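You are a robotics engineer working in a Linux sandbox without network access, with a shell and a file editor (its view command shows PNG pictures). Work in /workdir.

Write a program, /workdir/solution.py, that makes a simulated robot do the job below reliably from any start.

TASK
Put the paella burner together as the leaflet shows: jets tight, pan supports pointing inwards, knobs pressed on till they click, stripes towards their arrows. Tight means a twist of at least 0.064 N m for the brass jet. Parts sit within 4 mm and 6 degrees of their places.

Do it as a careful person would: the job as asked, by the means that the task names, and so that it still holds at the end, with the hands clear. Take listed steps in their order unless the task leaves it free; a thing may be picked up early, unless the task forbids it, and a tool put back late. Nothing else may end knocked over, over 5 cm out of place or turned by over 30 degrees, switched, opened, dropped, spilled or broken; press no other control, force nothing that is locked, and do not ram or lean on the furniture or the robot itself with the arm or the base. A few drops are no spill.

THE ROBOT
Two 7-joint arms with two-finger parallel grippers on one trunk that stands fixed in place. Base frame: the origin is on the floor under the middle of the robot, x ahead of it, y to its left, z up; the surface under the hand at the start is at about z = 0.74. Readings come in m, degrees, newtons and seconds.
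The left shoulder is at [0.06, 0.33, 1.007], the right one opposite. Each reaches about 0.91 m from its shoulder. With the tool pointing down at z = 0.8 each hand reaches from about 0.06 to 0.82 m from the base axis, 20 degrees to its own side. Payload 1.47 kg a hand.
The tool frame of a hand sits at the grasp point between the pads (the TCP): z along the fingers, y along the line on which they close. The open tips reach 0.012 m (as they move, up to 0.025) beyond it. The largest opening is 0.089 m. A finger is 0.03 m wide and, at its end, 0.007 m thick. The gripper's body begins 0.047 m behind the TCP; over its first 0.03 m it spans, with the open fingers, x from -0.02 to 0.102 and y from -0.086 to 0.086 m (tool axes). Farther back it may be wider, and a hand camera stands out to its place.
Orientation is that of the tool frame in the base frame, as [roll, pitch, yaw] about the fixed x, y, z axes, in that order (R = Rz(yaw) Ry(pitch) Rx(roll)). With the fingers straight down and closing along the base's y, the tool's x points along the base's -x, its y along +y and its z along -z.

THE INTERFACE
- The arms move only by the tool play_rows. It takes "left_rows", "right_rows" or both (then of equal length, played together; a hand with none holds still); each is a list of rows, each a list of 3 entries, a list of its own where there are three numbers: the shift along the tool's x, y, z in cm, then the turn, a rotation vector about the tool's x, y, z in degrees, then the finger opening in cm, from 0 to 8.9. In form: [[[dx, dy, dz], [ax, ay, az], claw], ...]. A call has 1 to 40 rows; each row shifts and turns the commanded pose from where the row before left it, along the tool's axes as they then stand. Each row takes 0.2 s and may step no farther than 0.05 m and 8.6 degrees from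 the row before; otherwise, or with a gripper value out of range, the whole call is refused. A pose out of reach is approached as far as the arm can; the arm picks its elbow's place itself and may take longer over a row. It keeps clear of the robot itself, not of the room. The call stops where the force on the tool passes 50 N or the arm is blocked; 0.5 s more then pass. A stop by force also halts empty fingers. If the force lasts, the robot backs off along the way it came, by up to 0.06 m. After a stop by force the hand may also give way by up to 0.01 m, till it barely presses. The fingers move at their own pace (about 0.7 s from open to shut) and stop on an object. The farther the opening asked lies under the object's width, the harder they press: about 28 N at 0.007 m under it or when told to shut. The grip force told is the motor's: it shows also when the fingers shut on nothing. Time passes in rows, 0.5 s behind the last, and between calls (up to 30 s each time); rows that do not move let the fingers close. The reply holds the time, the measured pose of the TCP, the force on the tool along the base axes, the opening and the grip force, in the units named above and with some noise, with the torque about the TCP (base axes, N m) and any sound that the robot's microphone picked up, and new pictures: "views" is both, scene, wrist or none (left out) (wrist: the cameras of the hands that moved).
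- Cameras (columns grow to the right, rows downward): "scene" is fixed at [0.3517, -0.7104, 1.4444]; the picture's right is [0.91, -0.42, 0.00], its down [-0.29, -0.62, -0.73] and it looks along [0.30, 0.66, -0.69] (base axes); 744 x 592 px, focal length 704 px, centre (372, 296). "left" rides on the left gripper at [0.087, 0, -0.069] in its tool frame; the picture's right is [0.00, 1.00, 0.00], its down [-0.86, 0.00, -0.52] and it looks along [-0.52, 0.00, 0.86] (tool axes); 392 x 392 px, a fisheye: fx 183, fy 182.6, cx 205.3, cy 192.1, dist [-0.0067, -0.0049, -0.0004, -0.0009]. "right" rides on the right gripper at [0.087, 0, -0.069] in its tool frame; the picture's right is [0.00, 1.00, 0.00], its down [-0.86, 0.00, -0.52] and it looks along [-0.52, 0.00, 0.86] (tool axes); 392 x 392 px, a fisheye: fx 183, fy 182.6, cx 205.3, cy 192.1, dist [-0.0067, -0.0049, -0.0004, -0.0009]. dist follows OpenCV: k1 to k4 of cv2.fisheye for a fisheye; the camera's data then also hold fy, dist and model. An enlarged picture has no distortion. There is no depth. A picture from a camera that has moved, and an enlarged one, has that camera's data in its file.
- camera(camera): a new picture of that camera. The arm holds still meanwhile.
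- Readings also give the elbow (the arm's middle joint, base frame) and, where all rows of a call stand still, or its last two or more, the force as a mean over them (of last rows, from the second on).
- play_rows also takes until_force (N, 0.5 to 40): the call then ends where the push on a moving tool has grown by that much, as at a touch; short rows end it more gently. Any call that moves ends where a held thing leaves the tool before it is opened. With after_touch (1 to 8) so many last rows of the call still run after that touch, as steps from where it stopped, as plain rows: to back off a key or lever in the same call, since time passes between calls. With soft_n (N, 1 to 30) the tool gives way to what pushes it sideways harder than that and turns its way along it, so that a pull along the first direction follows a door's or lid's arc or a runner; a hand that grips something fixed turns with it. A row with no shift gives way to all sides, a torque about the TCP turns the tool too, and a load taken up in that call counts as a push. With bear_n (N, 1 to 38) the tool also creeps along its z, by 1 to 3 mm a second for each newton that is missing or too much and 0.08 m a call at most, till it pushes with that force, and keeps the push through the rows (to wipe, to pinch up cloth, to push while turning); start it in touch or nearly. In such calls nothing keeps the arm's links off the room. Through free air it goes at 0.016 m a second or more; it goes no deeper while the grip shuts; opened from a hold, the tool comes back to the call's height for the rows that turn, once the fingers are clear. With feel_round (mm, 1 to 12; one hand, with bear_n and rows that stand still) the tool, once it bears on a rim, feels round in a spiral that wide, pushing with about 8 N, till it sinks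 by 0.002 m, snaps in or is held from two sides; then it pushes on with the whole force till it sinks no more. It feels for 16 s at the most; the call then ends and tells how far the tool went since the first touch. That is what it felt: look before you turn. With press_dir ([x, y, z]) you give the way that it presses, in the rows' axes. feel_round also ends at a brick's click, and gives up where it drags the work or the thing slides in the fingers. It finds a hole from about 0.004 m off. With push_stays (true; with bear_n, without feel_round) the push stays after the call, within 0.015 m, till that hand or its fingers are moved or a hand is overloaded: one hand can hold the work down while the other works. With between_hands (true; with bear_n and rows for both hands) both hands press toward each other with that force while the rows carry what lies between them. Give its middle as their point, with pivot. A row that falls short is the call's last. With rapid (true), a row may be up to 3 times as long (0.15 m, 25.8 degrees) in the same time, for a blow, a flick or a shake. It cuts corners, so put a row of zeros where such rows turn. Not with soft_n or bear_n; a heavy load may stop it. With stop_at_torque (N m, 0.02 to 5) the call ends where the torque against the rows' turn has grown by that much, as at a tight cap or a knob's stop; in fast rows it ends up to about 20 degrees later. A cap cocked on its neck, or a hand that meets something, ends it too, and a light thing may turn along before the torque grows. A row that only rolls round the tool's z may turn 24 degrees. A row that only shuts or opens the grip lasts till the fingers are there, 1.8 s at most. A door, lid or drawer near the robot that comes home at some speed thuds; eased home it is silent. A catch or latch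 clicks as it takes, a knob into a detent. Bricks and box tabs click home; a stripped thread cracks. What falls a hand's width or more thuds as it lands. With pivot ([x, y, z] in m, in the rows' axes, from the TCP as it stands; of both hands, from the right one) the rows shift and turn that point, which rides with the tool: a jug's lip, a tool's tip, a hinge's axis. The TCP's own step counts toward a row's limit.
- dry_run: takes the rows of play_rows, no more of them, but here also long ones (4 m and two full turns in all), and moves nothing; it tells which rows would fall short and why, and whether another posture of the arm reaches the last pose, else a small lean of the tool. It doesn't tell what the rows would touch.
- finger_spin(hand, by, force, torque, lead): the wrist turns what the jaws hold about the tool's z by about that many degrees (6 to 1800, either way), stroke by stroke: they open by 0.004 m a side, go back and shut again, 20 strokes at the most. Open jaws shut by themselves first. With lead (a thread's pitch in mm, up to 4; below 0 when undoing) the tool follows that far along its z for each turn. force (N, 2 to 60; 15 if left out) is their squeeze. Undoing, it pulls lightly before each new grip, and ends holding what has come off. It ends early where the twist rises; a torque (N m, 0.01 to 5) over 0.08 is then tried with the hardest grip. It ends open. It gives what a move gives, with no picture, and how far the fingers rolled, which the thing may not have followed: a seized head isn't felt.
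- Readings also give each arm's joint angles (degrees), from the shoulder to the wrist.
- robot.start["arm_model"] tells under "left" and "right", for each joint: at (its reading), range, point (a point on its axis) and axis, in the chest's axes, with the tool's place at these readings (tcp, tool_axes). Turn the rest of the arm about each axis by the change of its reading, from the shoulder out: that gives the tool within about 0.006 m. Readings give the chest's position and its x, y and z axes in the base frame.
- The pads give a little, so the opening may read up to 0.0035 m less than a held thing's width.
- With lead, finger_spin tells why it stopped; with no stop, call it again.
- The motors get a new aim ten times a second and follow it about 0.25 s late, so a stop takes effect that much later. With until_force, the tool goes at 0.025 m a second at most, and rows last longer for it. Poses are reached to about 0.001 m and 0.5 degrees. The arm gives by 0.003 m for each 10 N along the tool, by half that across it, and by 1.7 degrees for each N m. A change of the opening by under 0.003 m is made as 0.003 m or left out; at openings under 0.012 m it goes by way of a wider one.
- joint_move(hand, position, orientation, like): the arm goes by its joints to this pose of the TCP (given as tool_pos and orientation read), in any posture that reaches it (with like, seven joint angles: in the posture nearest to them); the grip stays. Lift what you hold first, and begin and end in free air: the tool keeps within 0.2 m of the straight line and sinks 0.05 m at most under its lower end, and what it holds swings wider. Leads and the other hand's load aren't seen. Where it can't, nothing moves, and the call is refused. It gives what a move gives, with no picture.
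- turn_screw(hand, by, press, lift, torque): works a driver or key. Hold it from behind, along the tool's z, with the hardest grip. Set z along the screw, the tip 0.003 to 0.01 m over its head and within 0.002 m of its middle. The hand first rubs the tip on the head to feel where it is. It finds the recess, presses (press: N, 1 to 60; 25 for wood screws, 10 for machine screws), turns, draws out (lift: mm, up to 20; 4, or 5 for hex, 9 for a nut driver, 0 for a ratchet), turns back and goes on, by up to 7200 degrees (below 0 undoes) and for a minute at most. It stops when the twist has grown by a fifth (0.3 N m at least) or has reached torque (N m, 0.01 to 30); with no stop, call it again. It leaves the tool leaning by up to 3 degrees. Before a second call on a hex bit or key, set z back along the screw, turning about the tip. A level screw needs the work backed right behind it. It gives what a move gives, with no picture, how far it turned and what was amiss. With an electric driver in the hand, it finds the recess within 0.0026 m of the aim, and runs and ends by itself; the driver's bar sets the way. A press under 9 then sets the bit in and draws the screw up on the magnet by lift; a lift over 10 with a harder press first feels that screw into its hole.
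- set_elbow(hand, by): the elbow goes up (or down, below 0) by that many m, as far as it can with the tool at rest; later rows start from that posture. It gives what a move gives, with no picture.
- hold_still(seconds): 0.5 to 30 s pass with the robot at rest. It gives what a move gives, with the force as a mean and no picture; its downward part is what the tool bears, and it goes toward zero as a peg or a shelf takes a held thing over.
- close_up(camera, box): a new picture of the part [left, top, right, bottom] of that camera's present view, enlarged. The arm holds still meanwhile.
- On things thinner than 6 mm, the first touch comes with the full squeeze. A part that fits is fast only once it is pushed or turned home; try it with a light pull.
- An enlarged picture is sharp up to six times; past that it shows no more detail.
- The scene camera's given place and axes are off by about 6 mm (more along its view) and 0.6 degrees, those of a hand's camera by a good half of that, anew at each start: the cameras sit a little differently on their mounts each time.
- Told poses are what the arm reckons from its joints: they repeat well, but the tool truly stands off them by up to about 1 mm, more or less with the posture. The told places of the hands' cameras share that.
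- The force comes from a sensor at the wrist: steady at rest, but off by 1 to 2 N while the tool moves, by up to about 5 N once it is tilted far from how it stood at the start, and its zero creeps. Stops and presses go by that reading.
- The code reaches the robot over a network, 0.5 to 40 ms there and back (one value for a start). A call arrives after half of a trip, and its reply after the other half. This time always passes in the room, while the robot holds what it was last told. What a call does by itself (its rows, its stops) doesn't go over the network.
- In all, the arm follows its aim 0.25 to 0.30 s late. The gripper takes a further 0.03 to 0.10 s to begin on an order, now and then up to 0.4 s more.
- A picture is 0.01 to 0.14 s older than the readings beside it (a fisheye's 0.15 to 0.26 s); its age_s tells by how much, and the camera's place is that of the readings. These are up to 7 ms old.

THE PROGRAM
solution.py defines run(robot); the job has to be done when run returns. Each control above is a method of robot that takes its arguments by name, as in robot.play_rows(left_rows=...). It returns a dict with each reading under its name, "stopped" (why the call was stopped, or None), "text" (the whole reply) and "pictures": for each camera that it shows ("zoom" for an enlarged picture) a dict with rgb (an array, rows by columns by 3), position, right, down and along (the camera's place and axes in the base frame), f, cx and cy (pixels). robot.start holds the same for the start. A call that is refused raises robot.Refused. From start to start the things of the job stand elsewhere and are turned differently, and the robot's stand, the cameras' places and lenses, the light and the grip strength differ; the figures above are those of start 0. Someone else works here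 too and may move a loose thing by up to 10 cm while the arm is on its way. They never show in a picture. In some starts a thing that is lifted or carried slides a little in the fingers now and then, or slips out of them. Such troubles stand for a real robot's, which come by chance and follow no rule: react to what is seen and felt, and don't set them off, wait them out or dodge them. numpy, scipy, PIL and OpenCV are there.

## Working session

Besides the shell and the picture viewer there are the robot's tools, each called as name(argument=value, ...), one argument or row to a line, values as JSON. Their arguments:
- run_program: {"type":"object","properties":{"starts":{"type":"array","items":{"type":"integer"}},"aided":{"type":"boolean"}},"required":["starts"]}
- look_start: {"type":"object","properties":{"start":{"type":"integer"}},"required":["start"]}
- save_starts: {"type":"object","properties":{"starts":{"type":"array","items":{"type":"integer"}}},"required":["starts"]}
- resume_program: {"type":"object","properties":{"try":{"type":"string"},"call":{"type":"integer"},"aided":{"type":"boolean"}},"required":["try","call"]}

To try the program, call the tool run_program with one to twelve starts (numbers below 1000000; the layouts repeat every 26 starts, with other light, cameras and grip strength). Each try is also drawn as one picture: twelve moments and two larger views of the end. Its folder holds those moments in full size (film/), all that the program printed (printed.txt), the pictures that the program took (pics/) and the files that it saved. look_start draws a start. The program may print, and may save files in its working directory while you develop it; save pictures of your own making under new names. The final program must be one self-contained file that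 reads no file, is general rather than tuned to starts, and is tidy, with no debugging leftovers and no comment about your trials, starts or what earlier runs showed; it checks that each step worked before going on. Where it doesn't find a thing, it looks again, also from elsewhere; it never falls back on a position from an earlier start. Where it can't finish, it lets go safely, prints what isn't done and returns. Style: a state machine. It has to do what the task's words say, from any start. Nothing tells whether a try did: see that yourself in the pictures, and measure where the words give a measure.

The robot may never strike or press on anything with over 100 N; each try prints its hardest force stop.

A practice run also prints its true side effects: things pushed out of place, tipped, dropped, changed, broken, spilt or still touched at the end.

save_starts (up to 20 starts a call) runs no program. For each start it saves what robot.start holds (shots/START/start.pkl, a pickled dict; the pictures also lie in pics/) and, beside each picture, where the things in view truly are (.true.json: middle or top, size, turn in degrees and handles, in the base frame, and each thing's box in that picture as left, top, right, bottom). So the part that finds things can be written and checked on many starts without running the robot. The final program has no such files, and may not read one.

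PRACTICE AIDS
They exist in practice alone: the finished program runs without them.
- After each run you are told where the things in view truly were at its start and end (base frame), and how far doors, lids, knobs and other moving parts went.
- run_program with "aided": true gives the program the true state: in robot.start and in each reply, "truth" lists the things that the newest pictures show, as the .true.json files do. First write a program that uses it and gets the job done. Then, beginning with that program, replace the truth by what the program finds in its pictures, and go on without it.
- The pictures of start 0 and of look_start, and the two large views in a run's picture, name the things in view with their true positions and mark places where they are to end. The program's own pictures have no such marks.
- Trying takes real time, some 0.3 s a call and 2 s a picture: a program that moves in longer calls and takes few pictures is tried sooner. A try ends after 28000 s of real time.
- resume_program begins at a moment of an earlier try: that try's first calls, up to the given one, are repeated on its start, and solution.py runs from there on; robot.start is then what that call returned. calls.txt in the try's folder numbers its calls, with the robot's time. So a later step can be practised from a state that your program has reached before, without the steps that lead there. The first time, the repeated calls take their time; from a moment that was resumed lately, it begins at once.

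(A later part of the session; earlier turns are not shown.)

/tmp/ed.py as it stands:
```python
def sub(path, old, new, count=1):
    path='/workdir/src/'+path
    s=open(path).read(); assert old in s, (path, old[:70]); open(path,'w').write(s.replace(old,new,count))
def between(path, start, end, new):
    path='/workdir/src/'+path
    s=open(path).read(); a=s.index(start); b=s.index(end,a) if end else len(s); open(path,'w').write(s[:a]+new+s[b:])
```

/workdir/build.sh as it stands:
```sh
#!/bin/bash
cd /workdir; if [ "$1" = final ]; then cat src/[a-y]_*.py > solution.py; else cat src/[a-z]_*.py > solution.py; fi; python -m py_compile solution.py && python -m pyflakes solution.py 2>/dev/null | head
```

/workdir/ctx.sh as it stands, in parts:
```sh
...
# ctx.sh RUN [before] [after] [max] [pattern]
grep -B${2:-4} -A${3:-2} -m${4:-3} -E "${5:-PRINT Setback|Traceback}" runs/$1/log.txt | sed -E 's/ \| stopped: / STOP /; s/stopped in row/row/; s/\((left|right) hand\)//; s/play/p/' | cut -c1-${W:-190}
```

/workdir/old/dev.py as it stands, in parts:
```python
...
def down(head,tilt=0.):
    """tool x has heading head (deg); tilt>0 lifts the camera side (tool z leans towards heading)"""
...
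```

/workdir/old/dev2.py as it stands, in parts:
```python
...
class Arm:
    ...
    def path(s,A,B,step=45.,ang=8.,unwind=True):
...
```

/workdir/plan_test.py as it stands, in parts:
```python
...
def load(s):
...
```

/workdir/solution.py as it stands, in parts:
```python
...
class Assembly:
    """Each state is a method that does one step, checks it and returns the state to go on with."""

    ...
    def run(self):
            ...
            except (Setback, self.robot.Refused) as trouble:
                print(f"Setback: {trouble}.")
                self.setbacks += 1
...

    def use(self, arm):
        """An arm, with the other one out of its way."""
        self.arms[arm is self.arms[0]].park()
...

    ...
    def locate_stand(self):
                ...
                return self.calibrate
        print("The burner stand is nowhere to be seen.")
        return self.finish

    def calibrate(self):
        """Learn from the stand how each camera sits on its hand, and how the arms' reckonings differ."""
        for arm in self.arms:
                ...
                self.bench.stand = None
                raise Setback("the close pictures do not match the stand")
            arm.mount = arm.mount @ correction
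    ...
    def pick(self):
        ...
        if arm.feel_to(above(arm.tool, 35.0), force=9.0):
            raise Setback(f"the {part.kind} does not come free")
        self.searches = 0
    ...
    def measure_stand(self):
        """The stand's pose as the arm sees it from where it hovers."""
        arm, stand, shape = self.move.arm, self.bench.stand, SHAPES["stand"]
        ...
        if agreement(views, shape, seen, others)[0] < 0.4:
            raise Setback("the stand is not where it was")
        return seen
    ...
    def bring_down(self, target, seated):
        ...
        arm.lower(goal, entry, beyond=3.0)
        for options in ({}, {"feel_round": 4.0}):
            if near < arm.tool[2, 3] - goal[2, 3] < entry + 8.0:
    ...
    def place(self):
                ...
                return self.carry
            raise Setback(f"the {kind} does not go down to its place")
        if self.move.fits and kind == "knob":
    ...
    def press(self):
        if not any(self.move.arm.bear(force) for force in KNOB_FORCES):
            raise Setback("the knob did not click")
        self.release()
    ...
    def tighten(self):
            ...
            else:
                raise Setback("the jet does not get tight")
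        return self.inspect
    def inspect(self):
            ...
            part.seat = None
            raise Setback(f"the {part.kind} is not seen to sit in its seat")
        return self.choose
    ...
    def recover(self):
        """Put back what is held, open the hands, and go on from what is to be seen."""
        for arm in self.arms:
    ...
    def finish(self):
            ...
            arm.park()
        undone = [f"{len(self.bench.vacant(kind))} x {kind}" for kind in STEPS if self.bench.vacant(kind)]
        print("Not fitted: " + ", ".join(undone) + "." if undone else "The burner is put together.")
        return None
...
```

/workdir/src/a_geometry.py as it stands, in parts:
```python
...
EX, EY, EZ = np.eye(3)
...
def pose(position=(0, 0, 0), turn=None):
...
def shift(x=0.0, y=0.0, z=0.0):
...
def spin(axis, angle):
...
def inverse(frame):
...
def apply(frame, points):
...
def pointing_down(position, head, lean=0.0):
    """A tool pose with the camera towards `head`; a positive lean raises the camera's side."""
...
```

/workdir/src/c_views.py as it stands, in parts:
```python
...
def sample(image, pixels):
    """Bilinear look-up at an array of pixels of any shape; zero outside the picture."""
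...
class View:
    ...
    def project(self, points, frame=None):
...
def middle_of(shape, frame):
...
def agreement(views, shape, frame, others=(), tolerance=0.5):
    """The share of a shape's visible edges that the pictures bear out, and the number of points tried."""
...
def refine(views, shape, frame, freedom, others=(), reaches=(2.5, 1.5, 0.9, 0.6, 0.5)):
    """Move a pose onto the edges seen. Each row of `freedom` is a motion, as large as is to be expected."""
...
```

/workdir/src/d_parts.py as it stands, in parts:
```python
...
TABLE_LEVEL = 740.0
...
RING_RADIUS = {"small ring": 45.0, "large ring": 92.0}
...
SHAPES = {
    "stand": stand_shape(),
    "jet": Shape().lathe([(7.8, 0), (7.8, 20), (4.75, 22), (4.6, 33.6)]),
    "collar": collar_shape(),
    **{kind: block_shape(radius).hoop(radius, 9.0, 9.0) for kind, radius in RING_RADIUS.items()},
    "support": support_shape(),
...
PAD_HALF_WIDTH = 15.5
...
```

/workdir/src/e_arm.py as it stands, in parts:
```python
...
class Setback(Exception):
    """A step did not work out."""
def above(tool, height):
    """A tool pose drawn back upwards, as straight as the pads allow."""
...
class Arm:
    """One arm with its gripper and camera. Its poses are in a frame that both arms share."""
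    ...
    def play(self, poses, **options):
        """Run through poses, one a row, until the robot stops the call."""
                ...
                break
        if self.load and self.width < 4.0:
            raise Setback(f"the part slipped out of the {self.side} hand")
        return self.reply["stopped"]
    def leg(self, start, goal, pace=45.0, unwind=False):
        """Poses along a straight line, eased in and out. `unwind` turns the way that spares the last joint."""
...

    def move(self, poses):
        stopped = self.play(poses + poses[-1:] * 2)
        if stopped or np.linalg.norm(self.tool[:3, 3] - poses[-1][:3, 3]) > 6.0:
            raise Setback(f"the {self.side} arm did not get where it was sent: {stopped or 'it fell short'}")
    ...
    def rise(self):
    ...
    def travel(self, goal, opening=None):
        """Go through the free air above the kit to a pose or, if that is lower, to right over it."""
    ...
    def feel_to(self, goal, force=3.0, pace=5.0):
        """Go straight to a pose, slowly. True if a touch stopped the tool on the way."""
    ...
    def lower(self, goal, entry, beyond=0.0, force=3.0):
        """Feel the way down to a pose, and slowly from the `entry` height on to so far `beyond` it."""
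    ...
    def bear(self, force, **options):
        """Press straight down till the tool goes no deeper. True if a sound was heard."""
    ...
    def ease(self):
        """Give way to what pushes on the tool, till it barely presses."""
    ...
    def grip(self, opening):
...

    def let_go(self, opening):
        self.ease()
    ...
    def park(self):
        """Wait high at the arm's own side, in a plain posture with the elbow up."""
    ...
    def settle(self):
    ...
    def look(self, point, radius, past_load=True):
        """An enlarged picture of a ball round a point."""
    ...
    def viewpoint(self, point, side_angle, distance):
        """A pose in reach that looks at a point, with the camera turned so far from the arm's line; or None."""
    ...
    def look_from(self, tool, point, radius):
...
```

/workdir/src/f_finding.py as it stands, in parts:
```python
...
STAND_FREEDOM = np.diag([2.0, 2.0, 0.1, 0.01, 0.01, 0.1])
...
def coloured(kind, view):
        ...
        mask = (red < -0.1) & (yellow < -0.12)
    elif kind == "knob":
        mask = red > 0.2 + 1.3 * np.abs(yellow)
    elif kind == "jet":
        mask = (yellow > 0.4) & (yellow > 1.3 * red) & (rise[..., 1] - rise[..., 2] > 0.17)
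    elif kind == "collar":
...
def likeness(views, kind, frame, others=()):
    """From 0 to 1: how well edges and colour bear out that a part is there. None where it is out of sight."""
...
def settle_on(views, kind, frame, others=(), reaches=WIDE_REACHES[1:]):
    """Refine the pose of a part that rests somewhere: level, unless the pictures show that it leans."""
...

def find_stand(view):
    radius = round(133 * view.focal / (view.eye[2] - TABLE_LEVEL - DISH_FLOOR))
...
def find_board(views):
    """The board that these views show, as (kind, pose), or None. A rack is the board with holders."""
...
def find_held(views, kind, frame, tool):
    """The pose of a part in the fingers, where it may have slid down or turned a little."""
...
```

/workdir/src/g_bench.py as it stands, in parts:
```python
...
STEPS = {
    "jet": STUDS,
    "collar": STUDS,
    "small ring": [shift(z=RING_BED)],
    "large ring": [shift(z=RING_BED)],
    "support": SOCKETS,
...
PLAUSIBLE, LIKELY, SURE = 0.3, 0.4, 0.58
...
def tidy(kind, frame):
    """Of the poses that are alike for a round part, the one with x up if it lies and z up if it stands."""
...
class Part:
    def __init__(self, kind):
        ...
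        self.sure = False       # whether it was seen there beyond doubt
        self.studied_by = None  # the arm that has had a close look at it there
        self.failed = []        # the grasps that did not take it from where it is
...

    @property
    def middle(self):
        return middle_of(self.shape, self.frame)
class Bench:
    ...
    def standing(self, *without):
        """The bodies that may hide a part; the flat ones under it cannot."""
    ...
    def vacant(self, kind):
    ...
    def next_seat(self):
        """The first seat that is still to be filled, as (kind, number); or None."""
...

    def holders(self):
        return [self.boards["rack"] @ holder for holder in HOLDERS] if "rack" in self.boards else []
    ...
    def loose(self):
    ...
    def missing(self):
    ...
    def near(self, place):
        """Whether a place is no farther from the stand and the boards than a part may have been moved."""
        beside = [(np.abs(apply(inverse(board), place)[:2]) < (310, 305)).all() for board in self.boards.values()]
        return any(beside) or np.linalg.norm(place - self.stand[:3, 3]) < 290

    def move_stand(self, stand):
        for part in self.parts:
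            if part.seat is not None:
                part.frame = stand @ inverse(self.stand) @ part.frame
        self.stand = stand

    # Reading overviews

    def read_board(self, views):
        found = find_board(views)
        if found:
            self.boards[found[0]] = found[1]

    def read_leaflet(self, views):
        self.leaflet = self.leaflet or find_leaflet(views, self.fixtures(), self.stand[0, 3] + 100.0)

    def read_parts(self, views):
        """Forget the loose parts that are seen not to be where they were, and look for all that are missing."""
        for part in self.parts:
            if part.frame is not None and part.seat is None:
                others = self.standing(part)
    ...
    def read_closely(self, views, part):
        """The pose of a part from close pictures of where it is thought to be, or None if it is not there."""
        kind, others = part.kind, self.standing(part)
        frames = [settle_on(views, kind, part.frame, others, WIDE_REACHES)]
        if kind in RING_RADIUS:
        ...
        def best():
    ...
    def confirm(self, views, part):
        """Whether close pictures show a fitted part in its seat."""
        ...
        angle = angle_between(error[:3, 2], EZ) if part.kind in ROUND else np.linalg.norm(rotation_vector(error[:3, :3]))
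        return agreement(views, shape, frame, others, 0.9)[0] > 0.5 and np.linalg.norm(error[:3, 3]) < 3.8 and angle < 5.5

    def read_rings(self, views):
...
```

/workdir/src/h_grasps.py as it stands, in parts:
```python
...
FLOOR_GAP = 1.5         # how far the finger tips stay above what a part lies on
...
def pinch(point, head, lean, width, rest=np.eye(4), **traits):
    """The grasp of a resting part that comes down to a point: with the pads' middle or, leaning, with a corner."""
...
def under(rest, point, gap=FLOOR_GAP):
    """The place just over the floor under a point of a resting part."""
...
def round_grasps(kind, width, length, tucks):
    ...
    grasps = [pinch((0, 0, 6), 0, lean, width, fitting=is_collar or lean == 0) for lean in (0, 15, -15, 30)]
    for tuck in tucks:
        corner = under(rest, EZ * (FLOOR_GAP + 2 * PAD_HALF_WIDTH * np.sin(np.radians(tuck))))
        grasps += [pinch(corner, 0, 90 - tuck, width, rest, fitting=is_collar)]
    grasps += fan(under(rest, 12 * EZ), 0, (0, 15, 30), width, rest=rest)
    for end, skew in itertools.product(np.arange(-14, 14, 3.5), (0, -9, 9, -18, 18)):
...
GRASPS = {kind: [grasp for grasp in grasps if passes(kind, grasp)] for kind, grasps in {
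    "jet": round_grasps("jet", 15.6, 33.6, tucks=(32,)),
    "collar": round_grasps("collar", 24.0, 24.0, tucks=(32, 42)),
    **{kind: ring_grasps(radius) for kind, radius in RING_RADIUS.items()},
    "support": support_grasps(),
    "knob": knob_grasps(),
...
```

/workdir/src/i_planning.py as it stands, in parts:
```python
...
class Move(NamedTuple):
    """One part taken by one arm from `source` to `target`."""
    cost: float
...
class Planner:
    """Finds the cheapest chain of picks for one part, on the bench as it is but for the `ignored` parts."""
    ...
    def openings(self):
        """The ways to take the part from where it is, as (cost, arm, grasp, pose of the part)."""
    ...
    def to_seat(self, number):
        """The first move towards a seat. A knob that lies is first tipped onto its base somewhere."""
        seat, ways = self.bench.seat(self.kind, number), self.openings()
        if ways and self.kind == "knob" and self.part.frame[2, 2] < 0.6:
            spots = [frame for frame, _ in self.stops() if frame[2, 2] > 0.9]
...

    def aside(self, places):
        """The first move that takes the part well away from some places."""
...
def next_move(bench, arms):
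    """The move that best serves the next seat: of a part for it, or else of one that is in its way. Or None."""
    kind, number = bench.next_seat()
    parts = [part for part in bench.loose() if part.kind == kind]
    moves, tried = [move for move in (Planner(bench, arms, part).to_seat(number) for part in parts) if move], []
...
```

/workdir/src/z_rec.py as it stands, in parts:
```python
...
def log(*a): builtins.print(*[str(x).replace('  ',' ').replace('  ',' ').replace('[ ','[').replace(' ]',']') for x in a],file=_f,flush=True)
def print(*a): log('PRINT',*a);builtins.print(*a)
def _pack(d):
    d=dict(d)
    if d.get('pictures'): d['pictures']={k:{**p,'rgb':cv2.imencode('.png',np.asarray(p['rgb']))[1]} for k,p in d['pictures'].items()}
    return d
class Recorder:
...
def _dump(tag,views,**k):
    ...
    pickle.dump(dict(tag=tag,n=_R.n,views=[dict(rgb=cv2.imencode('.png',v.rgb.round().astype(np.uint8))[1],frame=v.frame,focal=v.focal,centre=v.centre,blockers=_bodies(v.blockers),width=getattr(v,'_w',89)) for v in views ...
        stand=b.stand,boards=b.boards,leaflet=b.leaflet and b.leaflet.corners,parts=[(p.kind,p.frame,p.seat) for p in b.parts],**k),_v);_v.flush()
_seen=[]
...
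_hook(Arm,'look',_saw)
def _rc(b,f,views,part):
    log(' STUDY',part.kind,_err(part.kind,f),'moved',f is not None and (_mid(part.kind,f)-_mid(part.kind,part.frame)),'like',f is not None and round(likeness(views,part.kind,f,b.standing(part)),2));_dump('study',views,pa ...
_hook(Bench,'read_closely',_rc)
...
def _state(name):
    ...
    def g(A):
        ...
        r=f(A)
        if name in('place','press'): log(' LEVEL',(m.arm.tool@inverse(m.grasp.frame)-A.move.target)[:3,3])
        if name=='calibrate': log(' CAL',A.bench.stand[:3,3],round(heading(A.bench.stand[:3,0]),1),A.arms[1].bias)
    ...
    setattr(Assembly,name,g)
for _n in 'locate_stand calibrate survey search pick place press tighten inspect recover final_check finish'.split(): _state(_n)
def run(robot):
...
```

```bash
cd /workdir; cat > src/j_assembly.py <<'EOF'


# ----------------------------------------------------------------------------------------------
# The state machine.
# ----------------------------------------------------------------------------------------------

# How high over its seat a part is when it first meets it.
ENTRY = {"jet": 11.0, "collar": 34.0, "small ring": 10.0, "large ring": 10.0, "support": 24.0, "knob": 7.3}
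NEARLY_DOWN = 4.3
JET_LEAD, JET_TORQUES = 1.0, (0.10, 0.12)
KNOB_FORCES = (14.0, 22.0, 30.0, 38.0)
MEETING_PLACE = (540.0, 0.0, TABLE_LEVEL + 240.0)
SURVEY_OFFSETS = ((0, 0), (70, -50), (-50, 90), (120, 120), (20, -120))
MOST_PICKS, MOST_SETBACKS, MOST_FAILED_GRASPS = 60, 30, 4


class Assembly:
    """Each state is a method that does one step, checks it and returns the state to go on with."""

    def __init__(self, robot):
        self.robot, self.bench = robot, Bench()
        self.arms = [Arm(robot, "left"), Arm(robot, "right")]
        self.stand_known = False
        self.move = None        # the move under way
        self.goal = None        # its target, as the arm sees it from near by
        self.part = None        # the part to look at
        self.lost_at = None     # where a missing part was last
        self.picks = self.setbacks = self.surveys = self.tries = 0

    def run(self):
        state = self.locate_stand
        while state and self.setbacks < MOST_SETBACKS + 5:
            try:
                state = state()
            except Exception as trouble:
                print(f"Setback: {trouble}.")
                self.setbacks += 1
                state = self.recover
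        undone = [f"{len(self.bench.vacant(kind))} x {kind}" for kind in STEPS if self.bench.vacant(kind)]
        print("Not fitted: " + ", ".join(undone) + "." if undone else "The burner is put together.")

    def other(self, arm):
        return self.arms[arm is self.arms[0]]

    def use(self, arm):
        """An arm, with the other one out of its way."""
        self.other(arm).park()
        return arm

    def nearest_arm(self, x, y):
        return min(self.arms, key=lambda arm: np.linalg.norm(arm.shoulder[:2] - (x, y)))

    def overview(self, x, y):
        return self.use(self.nearest_arm(x, y)).overview(x, y)

    def close_views(self, arm, part):
        return self.use(arm).study(part.shape, part.frame, self.bench.standing(part))

    # States that get to know the bench

    def locate_stand(self):
        for arm in reversed(self.arms):
            arm.park()
        for x, y in ((600, 50), (700, 200), (700, -150), (520, 300), (520, -300)):
            stand = find_stand(self.overview(x, y))
            if stand is not None:
                self.bench.move_stand(stand)
                return self.calibrate
        print("The burner stand is nowhere to be seen.")
        return self.finish

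    def calibrate(self):
        """Learn from the stand how each camera sits on its hand, and how the arms' reckonings differ."""
        for arm in self.arms:
            views = []
            for side_angle, x, distance in ((-115, -105, 190), (-40, -70, 220), (20, -110, 160), (115, -105, 190)):
                point = apply(self.bench.stand, (x, 0, 25))
                tool = arm.viewpoint(point, side_angle, distance)
                views += [] if tool is None else [self.use(arm).look_from(tool, point, 85.0)]
            for view in views:
                view.blockers += self.bench.fitted()
            stand, correction = calibrate(views, SHAPES["stand"], self.bench.stand)
            if agreement(views, SHAPES["stand"], stand)[0] < 0.4:
                raise Setback("the close pictures do not match the stand")
            arm.mount = arm.mount @ correction
            if arm is self.arms[0]:
                self.bench.move_stand(stand)
            else:
                arm.bias += (self.bench.stand - stand)[:3, 3]
        self.stand_known = True
        return self.survey

    def survey(self):
        """Look over the whole bench, from other places each time."""
        if self.surveys == len(SURVEY_OFFSETS):
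            return self.finish
        (x, y), views = self.bench.stand[:2, 3] + SURVEY_OFFSETS[self.surveys], []
        self.surveys += 1
        for side in (-1, 0, 1):
            views += [self.overview(x + ahead, y + 325 * side) for ahead in (-80, 50)]
        self.bench.read_boards(views[:2], views[-2:])
        self.bench.read_leaflet(views)
        self.bench.read_parts(views)
        return self.survey if self.bench.missing() and self.surveys == 1 else self.choose

    def search(self):
        """Look round the place where a part was last and, if it is not there, all over the bench."""
        (x, y, _), self.lost_at = self.lost_at, None
        self.bench.read_parts([self.overview(x + dx, y + dy) for dx, dy in ((40, 50), (-50, -50))])
        return self.survey if self.bench.missing() else self.choose

    def choose(self):
        if self.picks == MOST_PICKS:
            return self.finish
        if self.bench.next_seat() is None:
            return self.final_check
        kind, self.move = self.bench.next_seat()[0], next_move(self.bench, self.arms)
        unstudied = [part for part in self.bench.loose() if part.kind == kind and not part.studied_by]
        if unstudied and (self.move is None or self.move.part.kind != kind):
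            self.part, self.move = unstudied[0], None
            return self.study
        if self.move is None:
            return self.survey
        self.part = self.move.part
        return self.pick if self.move.arm in self.part.studied_by else self.study

    def study(self):
        """Have a close look at a part before it is taken."""
        part = self.part
        arm = self.move.arm if self.move else self.nearest_arm(*part.middle[:2])
        score, frame = self.bench.read_closely(self.close_views(arm, part), part)
        if score > (SURE if self.surveys < 3 else LIKELY) and len(part.failed) < MOST_FAILED_GRASPS:
            part.put(frame)
            part.studied_by.append(arm)
            return self.choose
        self.bench.mistaken.append(part.middle)
        self.lost_at = part.middle if part.sure else None
        part.put(None)
        return self.choose if self.lost_at is None else self.search

    # States that move a part

    def pick(self):
        arm, part, grasp = self.use(self.move.arm), self.move.part, self.move.grasp
        goal = self.move.source @ grasp.frame
        self.picks, self.tries, part.studied_by = self.picks + 1, 0, []
        part.failed.append(grasp)
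        arm.travel(above(goal, 60.0), grasp.opening)
        arm.lower(goal, entry=20.0)
        arm.take(part, grasp, goal)
        if arm.feel_to(above(arm.tool, 35.0), force=9.0):
            raise Setback(f"the {part.kind} does not come free")
        self.surveys, self.bench.mistaken = 0, []
        return self.hand_over if self.move.target is None else self.carry

    def hand_over(self):
        """Turn a ring over: one hand holds it on edge, and the other takes it from the far side."""
        giver, taker, part, held = self.move.arm, self.other(self.move.arm), self.move.part, self.move.grasp
        giver.travel(pointing_down(MEETING_PLACE, -90.0 * giver.sign, 90.0))
        giver.settle()
        self.measure_hold()
        move = Planner(self.bench, self.arms, part).from_hand(taker, giver.tool @ giver.load[0][1])
        if move is None:
            raise Setback(f"the {taker.side} hand has no way to take over the {part.kind}")
        goal = move.source @ move.grasp.frame
        try:
            taker.travel(goal @ shift(z=-70.0), move.grasp.opening)
            taker.settle()
            taker.feel_to(goal)
            taker.take(part, move.grasp, goal)
            self.move = move._replace(source=move.target)
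        finally:
            free, grasp = (giver, held) if taker.load else (taker, move.grasp)
            free.let_go(grasp.opening)
            free.move(free.leg(free.tool, free.tool @ shift(z=-80.0), 20.0))
            free.park()
        return self.carry

    def carry(self):
        """Bring the part over its target, and see where the stand is and how the part sits in the fingers."""
        arm, self.goal = self.move.arm, self.move.target
        tool = self.goal @ inverse(arm.load[0][1])
        on_stand = np.linalg.norm((self.goal - self.bench.stand)[:2, 3]) < 170.0
        arm.travel(tool)
        if on_stand:
            arm.feel_to(above(tool, 64.0))
        arm.settle()
        if on_stand:
            self.goal = self.measure_stand() @ inverse(self.bench.stand) @ self.goal
        self.measure_hold()
        return self.place

    def place(self):
        arm, kind, fits = self.move.arm, self.move.part.kind, self.move.fits
        slotted = fits or kind == "support" and self.goal[2, 2] > 0.9
        if not self.bring_down(self.goal, ENTRY[kind] * slotted):
            arm.ease()
            self.tries += 1
            if slotted and self.tries < 3:
                return self.carry
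            raise Setback(f"the {kind} does not go down to its place")
        if fits and kind == "knob":
            return self.press
        self.release()
        return self.choose if not fits else self.tighten if kind == "jet" else self.inspect

    def tighten(self):
        """Screw the jet down till the twist is well over what counts as tight, and try that once more."""
        arm = self.move.arm
        arm.move([pose((*self.goal[:2, 3], arm.tool[2, 3]), arm.tool[:3, :3])])
        if not all(any(arm.screw(JET_LEAD, torque) for _ in range(4)) for torque in JET_TORQUES):
            raise Setback("the jet does not get tight")
        self.bench.fit(self.move.part)
        return self.choose

    def press(self):
        if not any(self.move.arm.bear(force) for force in KNOB_FORCES):
            raise Setback("the knob did not click")
        self.release()
        self.bench.fit(self.move.part)
        return self.choose

    def inspect(self):
        self.bench.fit(self.move.part)
        self.check_seat(self.move.part, self.move.arm)
        return self.choose

    # States that put things right, and the end

    def recover(self):
        """Put back what is held, open the hands, and go on from what is to be seen."""
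        for arm in self.arms:
            if arm.dropped():
                arm.load, self.lost_at = [], arm.tool[:3, 3]
                self.move.part.put(None)
            elif arm.load:
                self.put_back()
            elif arm.opening == 0.0:
                arm.let_go(self.move.grasp.opening)
            arm.rise()
        if self.setbacks >= MOST_SETBACKS:
            return self.finish
        return self.locate_stand if not self.stand_known else self.choose if self.lost_at is None else self.search

    def final_check(self):
        """Look once more at the parts on top, since fitting one may have disturbed another."""
        arm = self.nearest_arm(*self.bench.stand[:2, 3])
        views = [self.use(arm).overview(*apply(self.bench.stand, (-25, 0, 0))[:2])]
        for part in self.bench.parts:
            if part.kind in ("support", "knob") and not self.bench.confirm(views, part):
                self.check_seat(part, arm)
        return self.finish

    def finish(self):
        for arm in self.arms:
            arm.park()
        return None

    # What the states share

    def measure_stand(self):
        """The stand's pose as the arm sees it from where it hovers."""
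        shape, others = SHAPES["stand"], self.bench.standing(self.move.part)[1:]
        views = [self.move.arm.look(apply(self.goal, self.move.grasp.frame[:3, 3] * (1, 1, 0)) + 15.0 * EZ, 70.0)]
        seen = refine(views, shape, self.bench.stand, STAND_FREEDOM, others)
        self.stand_known = agreement(views, shape, seen, others)[0] > 0.35
        if not self.stand_known:
            raise Setback("the stand is not where it was")
        return seen

    def measure_hold(self):
        arm, part = self.move.arm, self.move.part
        frame = arm.tool @ arm.load[0][1]
        views = [arm.look(middle_of(part.shape, frame), min(part.shape.reach + 12.0, 80.0), past_load=False)]
        arm.load = [(part.shape, inverse(arm.tool) @ find_held(views, part.kind, frame, arm.tool))]

    def bring_down(self, target, entry):
        """Lower the held part to a pose, and feel it in from the `entry` height on. True if it got there."""
        arm = self.move.arm
        goal, enough = target @ inverse(arm.load[0][1]), max(NEARLY_DOWN, entry / 2)
        arm.lower(goal, entry, beyond=8.0, force=6.0 if self.move.part.kind in RING_RADIUS else 3.0)
        for least, options in ((NEARLY_DOWN, {}), (enough, {"feel_round": 4.0})):
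            if entry and least < arm.tool[2, 3] - goal[2, 3] < entry + 8.0:
                arm.bear(6.0, **options)
        return arm.tool[2, 3] - goal[2, 3] <= enough

    def release(self):
        arm, part = self.move.arm, self.move.part
        part.put(tidy(part.kind, arm.tool @ arm.load[0][1]))
        arm.let_go(self.move.grasp.opening)

    def put_back(self):
        arm, source = self.move.arm, self.move.source
        tool = source @ inverse(arm.load[0][1])
        if np.linalg.norm((tool - arm.tool)[:2, 3]) > 12.0:
            arm.travel(tool)
        self.bring_down(source, ENTRY["support"] * (self.move.part.kind == "support" and source[2, 2] > 0.9))
        self.release()

    def check_seat(self, part, arm):
        """Make sure that a fitted part is in its seat, with a second look by the other arm if need be."""
        if not any(self.bench.confirm(self.close_views(each, part), part) for each in (arm, self.other(arm))):
            part.put(part.frame)
            raise Setback(f"the {part.kind} is not seen to sit in its seat")


def run(robot):
    Assembly(robot).run()
EOF
cat > /tmp/e1.py <<'EOF'
import sys; sys.path.insert(0,'/tmp')
from ed import *
# arm
sub('e_arm.py','''        if self.load and self.width < 4.0:
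            raise Setback(f"the part slipped''','''        if self.dropped():
            raise Setback(f"the part slipped''')
sub('e_arm.py','''    # Reach
''','''    def dropped(self):
        return bool(self.load) and self.width < 4.0

    # Reach
''')
sub('e_arm.py','''    def move(self, poses):
        stopped = self.play(poses + poses[-1:] * 2)
        if stopped or np.linalg.norm(self.tool[:3, 3] - poses[-1][:3, 3]) > 6.0:''','''    def move(self, poses):
        stopped = self.play(poses + poses[-1:] * 2)
        if stopped or np.linalg.norm(self.tool[:3, 3] - poses[-1][:3, 3]) > 25.0:''')
sub('e_arm.py','''    def let_go(self, opening):''','''    def take(self, part, grasp, goal):
        """Close the fingers on a part, if the tool has got to the `goal` pose."""
        if np.linalg.norm((self.tool - goal)[:3, 3]) > 3.5:
            raise Setback(f"the hand met something on its way to the {part.kind}")
        self.grip(0.0)
        if not -3.5 < self.width - grasp.width < grasp.play - 3.0:
            raise Setback(f"the fingers did not close on the {part.kind}")
        self.load = [(part.shape, inverse(grasp.frame))]

    def screw(self, lead, torque):
        """Turn what stands between the fingers for a while. True if the twist reached the torque."""
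        self.reply = self.robot.finger_spin(hand=self.side, by=1800, lead=lead, torque=torque)
        return "twist" in (self.reply["stopped"] or "")

    def let_go(self, opening):''')
# bench
between('g_bench.py','        self.studied_by = None  #','    @property\n    def middle','''        self.studied_by = []    # the arms that have had a close look at it there
        self.failed = []        # the grasps that did not take it from there

    def put(self, frame, sure=True):
        if frame is None or self.frame is None or np.linalg.norm(middle_of(self.shape, frame) - self.middle) > 10.0:
            self.studied_by, self.failed = [], []
        self.frame, self.seat, self.sure = frame, None, sure

''')
sub('g_bench.py','''    def holders(self):''','''    def fit(self, part):
        """Note that a part has gone into the next seat."""
        kind, number = self.next_seat()
        part.frame, part.seat = self.seat(kind, number), number

    def fitted(self):
        return [(part.shape, part.frame) for part in self.parts if part.seat is not None]

    def holders(self):''')
between('g_bench.py','    def move_stand','    def read_leaflet','''    def move_stand(self, stand):
        self.stand = stand
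        for part in self.parts:
            if part.seat is not None:
                part.frame = self.seat(part.kind, part.seat)

    # Reading pictures

    def read_boards(self, *sides):
        """Find the boards, from some overviews for each. A known one gives way only to a better match."""
        for views in sides:
            kind, frame = find_board(views) or (None, None)
            for known, was in self.boards.items() if kind else ():
                if np.linalg.norm((was - frame)[:2, 3]) < 150.0:
                    scores = [agreement(views, SHAPES[known], each, tolerance=1.0)[0] for each in (was, frame)]
                    kind = kind if scores[1] > scores[0] + 0.15 else None
            if kind:
                self.boards[kind] = frame

''')
sub('g_bench.py','''        return any(beside) or np.linalg.norm(place - self.stand[:3, 3]) < 290''','''        return any(beside) or np.linalg.norm(place - self.stand[:3, 3]) < 350''')
sub('g_bench.py','< (310, 305)).all()','< (370, 345)).all()')
sub('g_bench.py','''        """The pose of a part from close pictures of where it is thought to be, or None if it is not there."""
        kind, others = part.kind, self.standing(part)
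''','''        """The likeliest pose of a part in close pictures of where it is thought to be: (likeness, pose)."""
        if not views:
            return 0.0, part.frame
        kind, others = part.kind, self.standing(part)
''')
sub('g_bench.py','''        if kind == "knob":
            frames = [best(), settle_on(views, kind, best() @ spin(EZ, 180.0), others)]
        return tidy(kind, best()) if (likeness(views, kind, best(), others) or 0.0) > SURE else None
''','''        if kind == "knob" and not stripe_ahead(views, best()):
            frames = [settle_on(views, kind, best() @ spin(EZ, 180.0), others)]
        return likeness(views, kind, best(), others) or 0.0, tidy(kind, best())
''')
sub('g_bench.py','''        return agreement(views, shape, frame, others, 0.9)[0] > 0.5 and np.linalg.norm(error[:3, 3]) < 3.8 and angle < 5.5
''','''        return (agreement(views, shape, frame, others, 0.9)[0] > 0.5 and np.linalg.norm(error[:3, 3]) < 3.8
                and angle < 5.5 and (part.kind != "knob" or stripe_ahead(views, frame)))
''')
sub('f_finding.py','''def find_stand(view):''','''def stripe_ahead(views, frame):
    """Whether the white stripe of a knob lies on the half of its ridge that this pose says."""
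    half = np.array([(x, 0.0, 24.0) for x in (5.0, 8.0, 11.0)])
    ahead, behind = (sum(sample(view.rgb, view.project(apply(frame, half * (side, 1, 1))))[:, 1].sum() for view in views)
                     for side in (1, -1))
    return ahead > behind


def find_stand(view):''')
sub('i_planning.py','''        """The first move towards a seat. A knob that lies is first tipped onto its base somewhere."""
        seat, ways = self.bench.seat(self.kind, number), self.openings()
''','''        """The first move towards a seat. A ring that is upside down or a knob that lies is first righted."""
        seat, ways = self.bench.seat(self.kind, number), self.openings()
        if self.kind in RING_RADIUS and self.part.frame[2, 2] < 0:
            block = -RING_RADIUS[self.kind] * EX
            moves = [Move(cost, self.part, arm, grasp, source, None, False) for cost, arm, grasp, source in ways
                     if grasp.frame[2, 2] > 0.99 and np.linalg.norm((grasp.frame[:3, 3] - block)[:2]) > 55.0]
            return min(moves, key=lambda move: move.cost, default=None)
''')
sub('i_planning.py','''    def aside(self, places):''','''    def from_hand(self, arm, frame):
        """The move that takes a ring by its block out of the other hand, with the camera rather up than down."""
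        square = [grasp for grasp in GRASPS[self.kind] if grasp.fitting and grasp.frame[2, 2] < -0.99]
        grasp = max(square, key=lambda grasp: (frame @ grasp.frame)[2, 0])
        return self.route([(0.0, arm, grasp, frame)], [(self.bench.seat(self.kind, 0), 0.0)], True)

    def aside(self, places):''')
sub('i_planning.py','''    """One part taken by one arm from `source` to `target`."""''','''    """One part taken by one arm from `source` to `target` or, where that is None, to the other hand."""''')
sub('i_planning.py','''    kind, number = bench.next_seat()
    parts =''','''    kind, number = bench.next_seat()
    parts =''')
# recorder
sub('z_rec.py','''def print(*a): log('PRINT',*a);builtins.print(*a)''','''def print(*a):
    import sys as _s
    e=_s.exc_info()[1]
    if e is not None and not isinstance(e,Setback): log(traceback.format_exc())
    log('PRINT',*a);builtins.print(*a)''')
sub('z_rec.py','''def _rc(b,f,views,part):
    log(' STUDY',part.kind,_err(part.kind,f),'moved',f is not None and (_mid(part.kind,f)-_mid(part.kind,part.frame)),'like',f is not None and round(likeness(views,part.kind,f,b.standing(part)),2))''','''def _rc(b,r,views,part):
    sc,f=r
    log(' STUDY',part.kind,_err(part.kind,f),'moved',(_mid(part.kind,f)-_mid(part.kind,part.frame)),'like',round(sc,2))''')
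sub('z_rec.py','-A.move.target)[:3,3])','-A.goal)[:3,3])')
sub('z_rec.py','search pick place','search pick hand_over place')
sub('z_rec.py',"parts=[(p.kind,p.frame,p.seat) for p in b.parts],","parts=[(p.kind,p.frame,p.seat) for p in b.parts],mistaken=b.mistaken,")
EOF
python /tmp/e1.py; ./build.sh; cat /tmp/s1.py
```

```text
# re-run all recorded close studies offline
exec(open('/workdir/off.py').read())
import collections
R=collections.defaultdict(list);pat=sys.argv[1];kinds=sys.argv[2].split(',');half=int(sys.argv[3]) if len(sys.argv)>3 else None
C={'jet':[0,0,17],'collar':[0,0,12],'knob':[0,0,12],'support':[-24,0,38]}
for i,run in enumerate(sorted(glob.glob('runs/'+pat))):
    if half is not None and i%2!=half: continue
    for d in dumps(run[5:],'study'):
        k=d['parts'][d['part']][0]
        if k[-4:] not in kinds: continue
        b,V=restore(d);p=b.parts[d['part']];t0=time.time();f=b.read_closely(V,p);dt=time.time()-t0
        T=[t for t in d['truth'] if KIND.get(t['name'])==k];c=C.get(k,[0,0,9])
        near=lambda g:min(T,key=lambda t:np.linalg.norm(np.array(t['centre'])*1000-apply(g,c))) if T else None
        t=near(p.frame if f is None else f);e=np.array(t['centre'])*1000-apply(p.frame if f is None else f,c) if t else np.full(3,999.)
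        if f is None:
            if np.linalg.norm(e)<25: print(run[5:],d['n'],k,'MISSED',e)
            continue
        ya=wrap(t['yaw']+90*(k!='support')-heading(f[:3,0])) if t and k not in ROUND else 0
        lk=likeness(V,k,f,b.standing(p));R[k].append([np.linalg.norm(e),abs(ya),lk,dt])
        if np.linalg.norm(e)>3 or abs(ya)>3 or lk<0.6: print(run[5:],d['n'],k,e,'yaw',round(ya,1),'tilt',round(angle_between(f[:3,2],EZ)),t and t['tilt'],'like',round(lk,2))
for k,r in R.items(): r=np.array(r);print(k,len(r),'median',np.median(r,0).round(2).tolist(),'min like',r[:,2].min().round(2),'max t',r[:,3].max().round(1))
```

```bash
cd /workdir; cat > /tmp/e2.py <<'EOF'
import sys; sys.path.insert(0,'/tmp')
from ed import *
sub('h_grasps.py','''    for tuck in tucks:
        corner = under(rest, EZ * (FLOOR_GAP + 2 * PAD_HALF_WIDTH * np.sin(np.radians(tuck))))
        grasps += [pinch(corner, 0, 90 - tuck, width, rest, fitting=is_collar)]
''','''    for higher, tuck in itertools.product((0.0, 2.0, 4.0), tucks):
        corner = under(rest, EZ * (FLOOR_GAP + 2 * PAD_HALF_WIDTH * np.sin(np.radians(tuck))), FLOOR_GAP + higher)
        grasps += [pinch(corner, 0, 90 - tuck, width, rest, fitting=is_collar and not higher, cost=0.2 * higher)]
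''')
EOF
python /tmp/e2.py; python /tmp/p2.py 2>&1 | cut -c1-170 | head -30; timeout 500 python plan_test.py 1
```

```text
[ 863.5 -333.9  747.5] [-0.9 -0.3  0.3] [ 675.8 -321.7  740. ] 0.26214622581782443 [array([ 720.6, -291.5]), array([ 721.2, -411.4]), array([ 790.6, -291.1]), array([ 791
leaflet [ 888.4 -250.6  740. ] [1089.4  163.4 1086.7]
70 380 0
   11 672 inf [0.22, 0.07, -0.97] 0.0 15.6 [670.  22.   4.]
   12 672 inf [0.22, 0.07, -0.97] 0.0 15.6 [ 670. -158.    4.]
   401 717 inf [0.0, -0.09, -1.0] 0.09 15.6 [713.  -0.   4.]
   402 717 inf [0.0, -0.09, -1.0] -0.09 15.6 [713. 180.   4.]
   381 718 inf [-0.0, -0.05, -1.0] 0.05 15.6 [714.   9.   2.]
70 382 2
   5 573 0.3 [0.62, 0.21, -0.75] 0.0 15.6 [579.  48.  29.]
   6 573 0.3 [0.62, 0.21, -0.75] 0.0 15.6 [579.  47.  28.]
   11 672 inf [0.22, 0.07, -0.97] 0.0 15.6 [670.  22.   4.]
   12 672 inf [0.22, 0.07, -0.97] 0.0 15.6 [ 670. -158.    4.]
   401 717 inf [0.0, -0.09, -1.0] 0.09 15.6 [713.  -0.   4.]
reach 4 0.3 [0.62, 0.21, -0.75] 15.6 fing [1.4] hand [-16.6]
reach 5 0.3 [0.62, 0.21, -0.75] 15.6 fing [-0.5] hand [-18.5]
reach 6 0.3 [0.62, 0.21, -0.75] 15.6 fing [-6.] hand [-20.4]
reach 471 0.6 [0.65, 0.22, -0.73] 15.6 fing [6.5] hand [25.8]
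reach 472 0.3 [0.65, 0.22, -0.73] 15.6 fing [6.5] hand [-4.5]
reach 474 0.2 [0.45, 0.15, -0.88] 15.6 fing [4.3] hand [-19.7]
reach 519 0.6 [0.65, 0.22, -0.73] 15.6 fing [11.7] hand [24.1]
reach 520 0.3 [0.65, 0.22, -0.73] 15.6 fing [11.7] hand [-12.4]
reach 522 0.2 [0.45, 0.15, -0.88] 15.6 fing [8.9] hand [-21.4]
reach 567 0.6 [0.65, 0.22, -0.73] 15.6 fing [10.] hand [9.3]
reach 568 0.4 [0.65, 0.22, -0.73] 15.6 fing [10.] hand [-8.]
reach 570 0.2 [0.45, 0.15, -0.88] 15.6 fing [7.1] hand [-23.2]
reach 615 0.7 [0.61, 0.34, -0.72] 15.6 fing [7.6] hand [3.6]
reach 616 0.4 [0.61, 0.34, -0.72] 15.6 fing [7.6] hand [-0.7]
reach 618 0.4 [0.4, 0.32, -0.86] 15.6 fing [4.8] hand [-22.7]
reach 663 0.7 [0.61, 0.34, -0.72] 15.6 fing [6.8] hand [5.1]
1 jeR8 jeL4 jeL0!0.3 suR15* suR15* jeR5 jeR0!0.0 coL1!0.1 coL0!0.2 smL46 smR3!0.2 laL8!0.7 suL23!0.4 suR17!0.4 suL14!0.3 suR10!0.1 knR2!0.1 knR6!0.7 n18 68s/35
```

```bash
cd /workdir; ./build.sh
```

```text
(no output)
```

run_program(
  starts=[18,1],
  aided=true,
)

```text
start 18: the program ran to its end; ended at 837 s after 364 calls; force stops 0; side effects: pb outer is still touched; picture: runs/023_start18/film.png
truly, at the start (base frame, m): burner stand middle [0.7, 0.077, 0.768], turned -90.0 degrees; air collar middle [0.544, 0.466, 0.762], turned 59.0 degrees; large burner ring middle [0.647, 0.579, 0.756], turned -54.0 degrees; air collar middle [0.555, 0.4, 0.762], turned -55.0 degrees; small burner ring middle [0.759, 0.353, 0.759], turned -146.0 degrees; pan support middle [0.79, -0.168, 0.788], turned -90.0 degrees; pan support middle [0.72, -0.168, 0.788], turned -90.0 degrees; pan support middle [0.79, -0.288, 0.788], turned -90.0 degrees; pan support middle [0.72, -0.288, 0.788], turned -90.0 degrees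; brass jet middle [0.657, -0.183, 0.758], turned 135.0 degrees; gas knob middle [0.591, -0.191, 0.762], turned -9.0 degrees; brass jet middle [0.733, -0.233, 0.758], turned -6.0 degrees; gas knob middle [0.582, -0.251, 0.762], turned -18.0 degrees; support board middle [0.675, -0.223, 0.76], turned -90.0 degrees; ring board middle [0.675, 0.377, 0.745], turned -90.0 degrees
truly, at the end (base frame, m): burner stand middle [0.7, 0.077, 0.768], turned -90.0 degrees; air collar middle [0.679, 0.077, 0.772], turned 30.0 degrees; large burner ring middle [0.719, 0.069, 0.871], turned -81.0 degrees; air collar middle [0.632, 0.078, 0.772], turned -84.0 degrees; small burner ring middle [0.724, 0.078, 0.793], turned -89.0 degrees; pan support middle [0.79, -0.168, 0.788], turned -90.0 degrees; pan support middle [0.72, -0.168, 0.788], turned -90.0 degrees; pan support middle [0.79, -0.288, 0.788], turned -90.0 degrees; pan support middle [0.72, -0.288, 0.788], turned -90.0 degrees; brass jet middle [0.678, 0.077, 0.777], turned -35.0 degrees; gas knob middle [0.591, -0.191, 0.762], turned -9.0 degrees; brass jet middle [0.631, 0.077, 0.777], turned -55.0 degrees; gas knob middle [0.582, -0.251, 0.762], turned -18.0 degrees; support board middle [0.675, -0.223, 0.76], turned -90.0 degrees; ring board middle [0.675, 0.377, 0.745], turned -90.0 degrees; burner leaflet middle [0.995, 0.077, 0.873], turned -90.0 degrees
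Setback: the right arm did not get where it was sent: it fell short.
Setback: the right arm did not get where it was sent: it fell short.
Setback: the right arm did not get where it was sent: it fell short.
Setback: row 1 steps farther than a row can; nothing moved.
Setback: row 1 steps farther than a row can; nothing moved.
Setback: row 1 steps farther than a row can; nothing moved.
Setback: row 1 steps farther than a row can; nothing moved.
Setback: row 1 steps farther than a row can; nothing moved.
Setback: row 1 steps farther than a row can; nothing moved.
Setback: the right arm did not get where it was sent: it fell short.
Setback: the right arm did not get where it was sent: it fell short.
Setback: the right arm did not get where it was sent: it fell short.
Setback: the right arm did not get where it was sent: it fell short.
Setback: the right arm did not get where it was sent: it fell short.
Setback: the right arm did not get where it was sent: it fell short.
Setback: the right arm did not get where it was sent: it fell short.
Setback: the right arm did not get where it was sent: it fell short.
Setback: the right arm did not get where it was sent: it fell short.
Setback: the right arm did not get where it was sent: it fell short.
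Setback: the right arm did not get where it was sent: it fell short.
Setback: the right arm did not get where it was sent: it fell short.
Setback: the right arm did not get where it was sent: it fell short.
Setback: the right arm did not get where it was sent: it fell short.
Setback: the right arm did not get where it was sent: it fell short.
Setback: the right arm did not get where it was sent: it fell short.
Setback: the right arm did not get where it was sent: it fell short.
Setback: the right arm did not get where it was sent: it fell short.
Setback: the right arm did not get where it was sent: it fell short.
Setback: the right arm did not get where it was sent: it fell short.
Setback: the right arm did not get where it was sent: it fell short.
Setback: the right arm did not get where it was sent: it fell short.
Setback: the right arm did not get where it was sent: it fell short.
Setback: the right arm did not get where it was sent: it fell short.
Setback: the right arm did not get where it was sent: it fell short.
Setback: the right arm did not get where it was sent: it fell short.
Not fitted: 1 x large ring, 4 x support, 2 x knob.

start 1: the program ran to its end; ended at 1697 s after 677 calls; force stops 0; side effects: none; picture: runs/023_start1/film.png
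truly, at the start (base frame, m): burner stand middle [0.698, -0.012, 0.768], turned -91.0 degrees; air collar middle [0.578, 0.269, 0.762], turned 153.0 degrees; large burner ring middle [0.736, 0.304, 0.759], turned 20.0 degrees; air collar middle [0.571, 0.418, 0.762], turned 75.0 degrees; small burner ring middle [0.728, 0.3, 0.759], turned -87.0 degrees; pan support middle [0.791, -0.267, 0.788], turned -89.0 degrees; pan support middle [0.721, -0.268, 0.788], turned -89.0 degrees; pan support middle [0.792, -0.387, 0.788], turned -89.0 degrees; pan support middle [0.722, -0.388, 0.788], turned -89.0 degrees; brass jet middle [0.519, -0.256, 0.758], turned -61.0 degrees; gas knob middle [0.613, -0.373, 0.762], turned 11.0 degrees; brass jet middle [0.848, -0.34, 0.752], turned 132.0 degrees; gas knob middle [0.685, -0.253, 0.762], turned 96.0 degrees; ring board middle [0.685, 0.298, 0.745], turned -87.0 degrees; support board middle [0.676, -0.323, 0.76], turned -89.0 degrees
truly, at the end (base frame, m): burner stand middle [0.698, -0.012, 0.768], turned -91.0 degrees; air collar middle [0.676, -0.012, 0.772], turned 96.0 degrees; large burner ring middle [0.721, -0.013, 0.793], turned -91.0 degrees; air collar middle [0.629, -0.012, 0.772], turned 38.0 degrees; small burner ring middle [0.722, -0.012, 0.793], turned -91.0 degrees; pan support middle [0.656, 0.053, 0.797], turned 134.0 degrees; pan support middle [0.785, -0.079, 0.797], turned -46.0 degrees; pan support middle [0.655, -0.077, 0.797], turned -136.0 degrees; pan support middle [0.786, 0.052, 0.797], turned 44.0 degrees; brass jet middle [0.676, -0.012, 0.777], turned -18.0 degrees; gas knob middle [0.568, 0.021, 0.79], turned -91.0 degrees; gas knob middle [0.567, -0.043, 0.79], turned -91.0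 degrees; support board middle [0.676, -0.322, 0.76], turned -89.0 degrees; ring board middle [0.685, 0.298, 0.745], turned -87.0 degrees
The burner is put together.
```

```bash
cd /workdir; grep -n -A42 "PICK large" runs/023_start18/log.txt | head -64 | sed -E 's/ \| stopped: / STOP /; s/play/p/' | cut -c1-260
```

```text
220:== 734s PICK large ring left g92 cost 0.3 fits False -> None
221- #292 741s l p20  [661.2 671.2 879.3] q [-31 54 1 51 2 76 -39] w27.9 f [0.1 0.2 0.1] 
222- #293 744s l p12 until=3.0 [660.7 671.3 835.5] q [-31 55 1 55 2 70 -40] w27.9 f [0.1 0.4 0.] 
223- #294 746s l p10 until=3.0 [661.3 670.6 796.8] q [-31 58 1 58 2 66 -40] w27.9 f [0. 0.3 0.2] 
224- #295 751s l p21 until=3.0 [661.7 669.6 770.5] q [-31 60 1 58 2 63 -40] w27.9 f [0.1 0.2 0.2] 
225- #296 752s l p2  [660.3 668.8 770.1] q [-31 59 1 60 2 62 -40] w27.9 f [0.2 0.3 0.1] 
226- #297 753s l p1  [660.3 668.9 770.2] q [-31 59 1 60 2 62 -40] w19.5 f [0.4 0.6 0.1] 
227- #298 755s l p10 until=9.0 [661.2 671.1 804.8] q [-31 57 1 58 2 66 -40] w19.5 f [0.1 0.2 -2.9] 
228-= hand_over
229- #299 757s l p7  [660.5 671. 885.2] q [-31 53 1 51 2 76 -39] w19.5 f [-0.1 0.2 -2.8] 
230- #300 763s l p24  [538.1 -0.4 983.1] q [-34 34 53 118 83 62 -142] w19.5 f [-0.2 -1.2 -2.6] 
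231- HOLD d [0.6 -0.1 0.6] r [0.3 -1.6 -0.1] agree [0.43, 173.0] nominal: [446.8 -18.6 982.7] t90 h180 TRUTH d[1.2 -3.4 0.3] t89 y-179.0
232- #303 772s r p31  [515.3 -109.1 1045.9] q [105 -86 -86 132 8 33 -136] w33.2 f [-0.2 -0.4 -0.4] 
233- #305 776s r p17 until=3.0 [512.7 -38.2 1049.1] q [116 -86 -85 132 8 22 -136] w33.2 f [0.1 -0.7 -0.4] 
234- #306 778s r p1  [512.8 -38.5 1049.4] q [116 -86 -85 132 8 23 -136] w24.4 f [1.1 -0.7 0.2] 
235- #307 778s l p1  [538.7 0.5 983.1] q [-35 34 53 118 83 62 -142] w27.5 f [-0.3 -1.4 0.2] 
236- #308 781s l p8  [538.9 80.2 983.1] q [-43 31 50 120 77 71 -140] w27.5 f [-0.2 -1.5 0.2] 
237- #309 786s l p25  [390.6 400.1 1006.9] q [-68 -41 44 135 28 79 -38] w27.5 f [0.1 0.3 0.] 
238- #310 788s l join0  [389.8 400.4 1006.7] q [-12 -27 0 136 0 71 -12] w27.5 f [0. 0.3 0.1] 
239- #311 796s r p40  [617.6 65.1 900.8] q [176 -75 -91 64 -71 87 125] w23.9 f [0.4 0.3 -0.5] right hand out of reach, approached as far as the arm can: row 35 (row 35: joint 1 at its end (1 is at the shoulder); short by 0.005 m and 5.0 degrees)
240- #312 797s r p1  [617.6 65.1 900.7] q [176 -75 -91 64 -71 87 125] w23.9 f [0.4 0.1 -0.3] 
241-PRINT Setback: the right arm did not get where it was sent: it fell short.
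242-= recover
243- #313 798s r p8  [618.8 64.1 900.6] q [176 -75 -91 64 -71 87 126] w23.9 f [0.3 0.1 -0.6] right hand out of reach, approached as far as the arm can: row 2 (row 2: joint 1 at its end (1 is at the shoulder); short by 0.005 m and 5.0 degrees)
244-PRINT Setback: the right arm did not get where it was sent: it fell short.
245-= recover
246- #314 799s r p8  [619. 63.2 899.3] q [176 -75 -91 64 -71 87 127] w23.9 f [-0.2 0.3 -0.2] right hand out of reach, approached as far as the arm can: row 2 (row 2: joint 1 at its end (1 is at the shoulder); short by 0.005 m and 5.0 degrees)
247-PRINT Setback: the right arm did not get where it was sent: it fell short.
248-= recover
249- #315 800s r p8  [620.7 62. 899.] q [176 -76 -90 64 -72 88 128] w23.9 f [0.3 0.1 -0.4] right hand out of reach, approached as far as the arm can: row 2 (row 2: joint 1 at its end (1 is at the shoulder); short by 0.005 m and 5.0 degrees)
250- #316 801s r p9 until=6.0 [620.2 61.7 898.] q [176 -76 -91 63 -72 88 128] w23.9 f [0.3 0.3 -0.6] right hand out of reach, approached as far as the arm can: row 2 (row 2: joint 1 at its end (1 is at the shoulder); short by 0.004 m and 3.0 degrees)
251- #317 802s r p19 until=6.0 [621.1 61.5 896.4] q [176 -74 -93 64 -70 86 129] w23.9 f [0.4 0.2 -0.4] right hand out of reach, approached as far as the arm can: row 2 (row 2: joint 1 at its end (1 is at the shoulder); short by 0.005 m and 1.0 degrees)
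252-REFUSED p_rows row 1 steps farther than a row can; nothing moved
253-Traceback (most recent call last):
254- File "solution.py", line 1723, in run
255- state = state()
256- File "solution.py", line 2074, in g
257- r=f(A)
258- File "solution.py", line 1926, in recover
259- self.put_back()
260- ~~~~~~~~~~~~~^^
261- File "solution.py", line 1986, in put_back
262- self.bring_down(source, ENTRY["support"] * (self.move.part.kind == "support" and source[2, 2] > 0.9))
```

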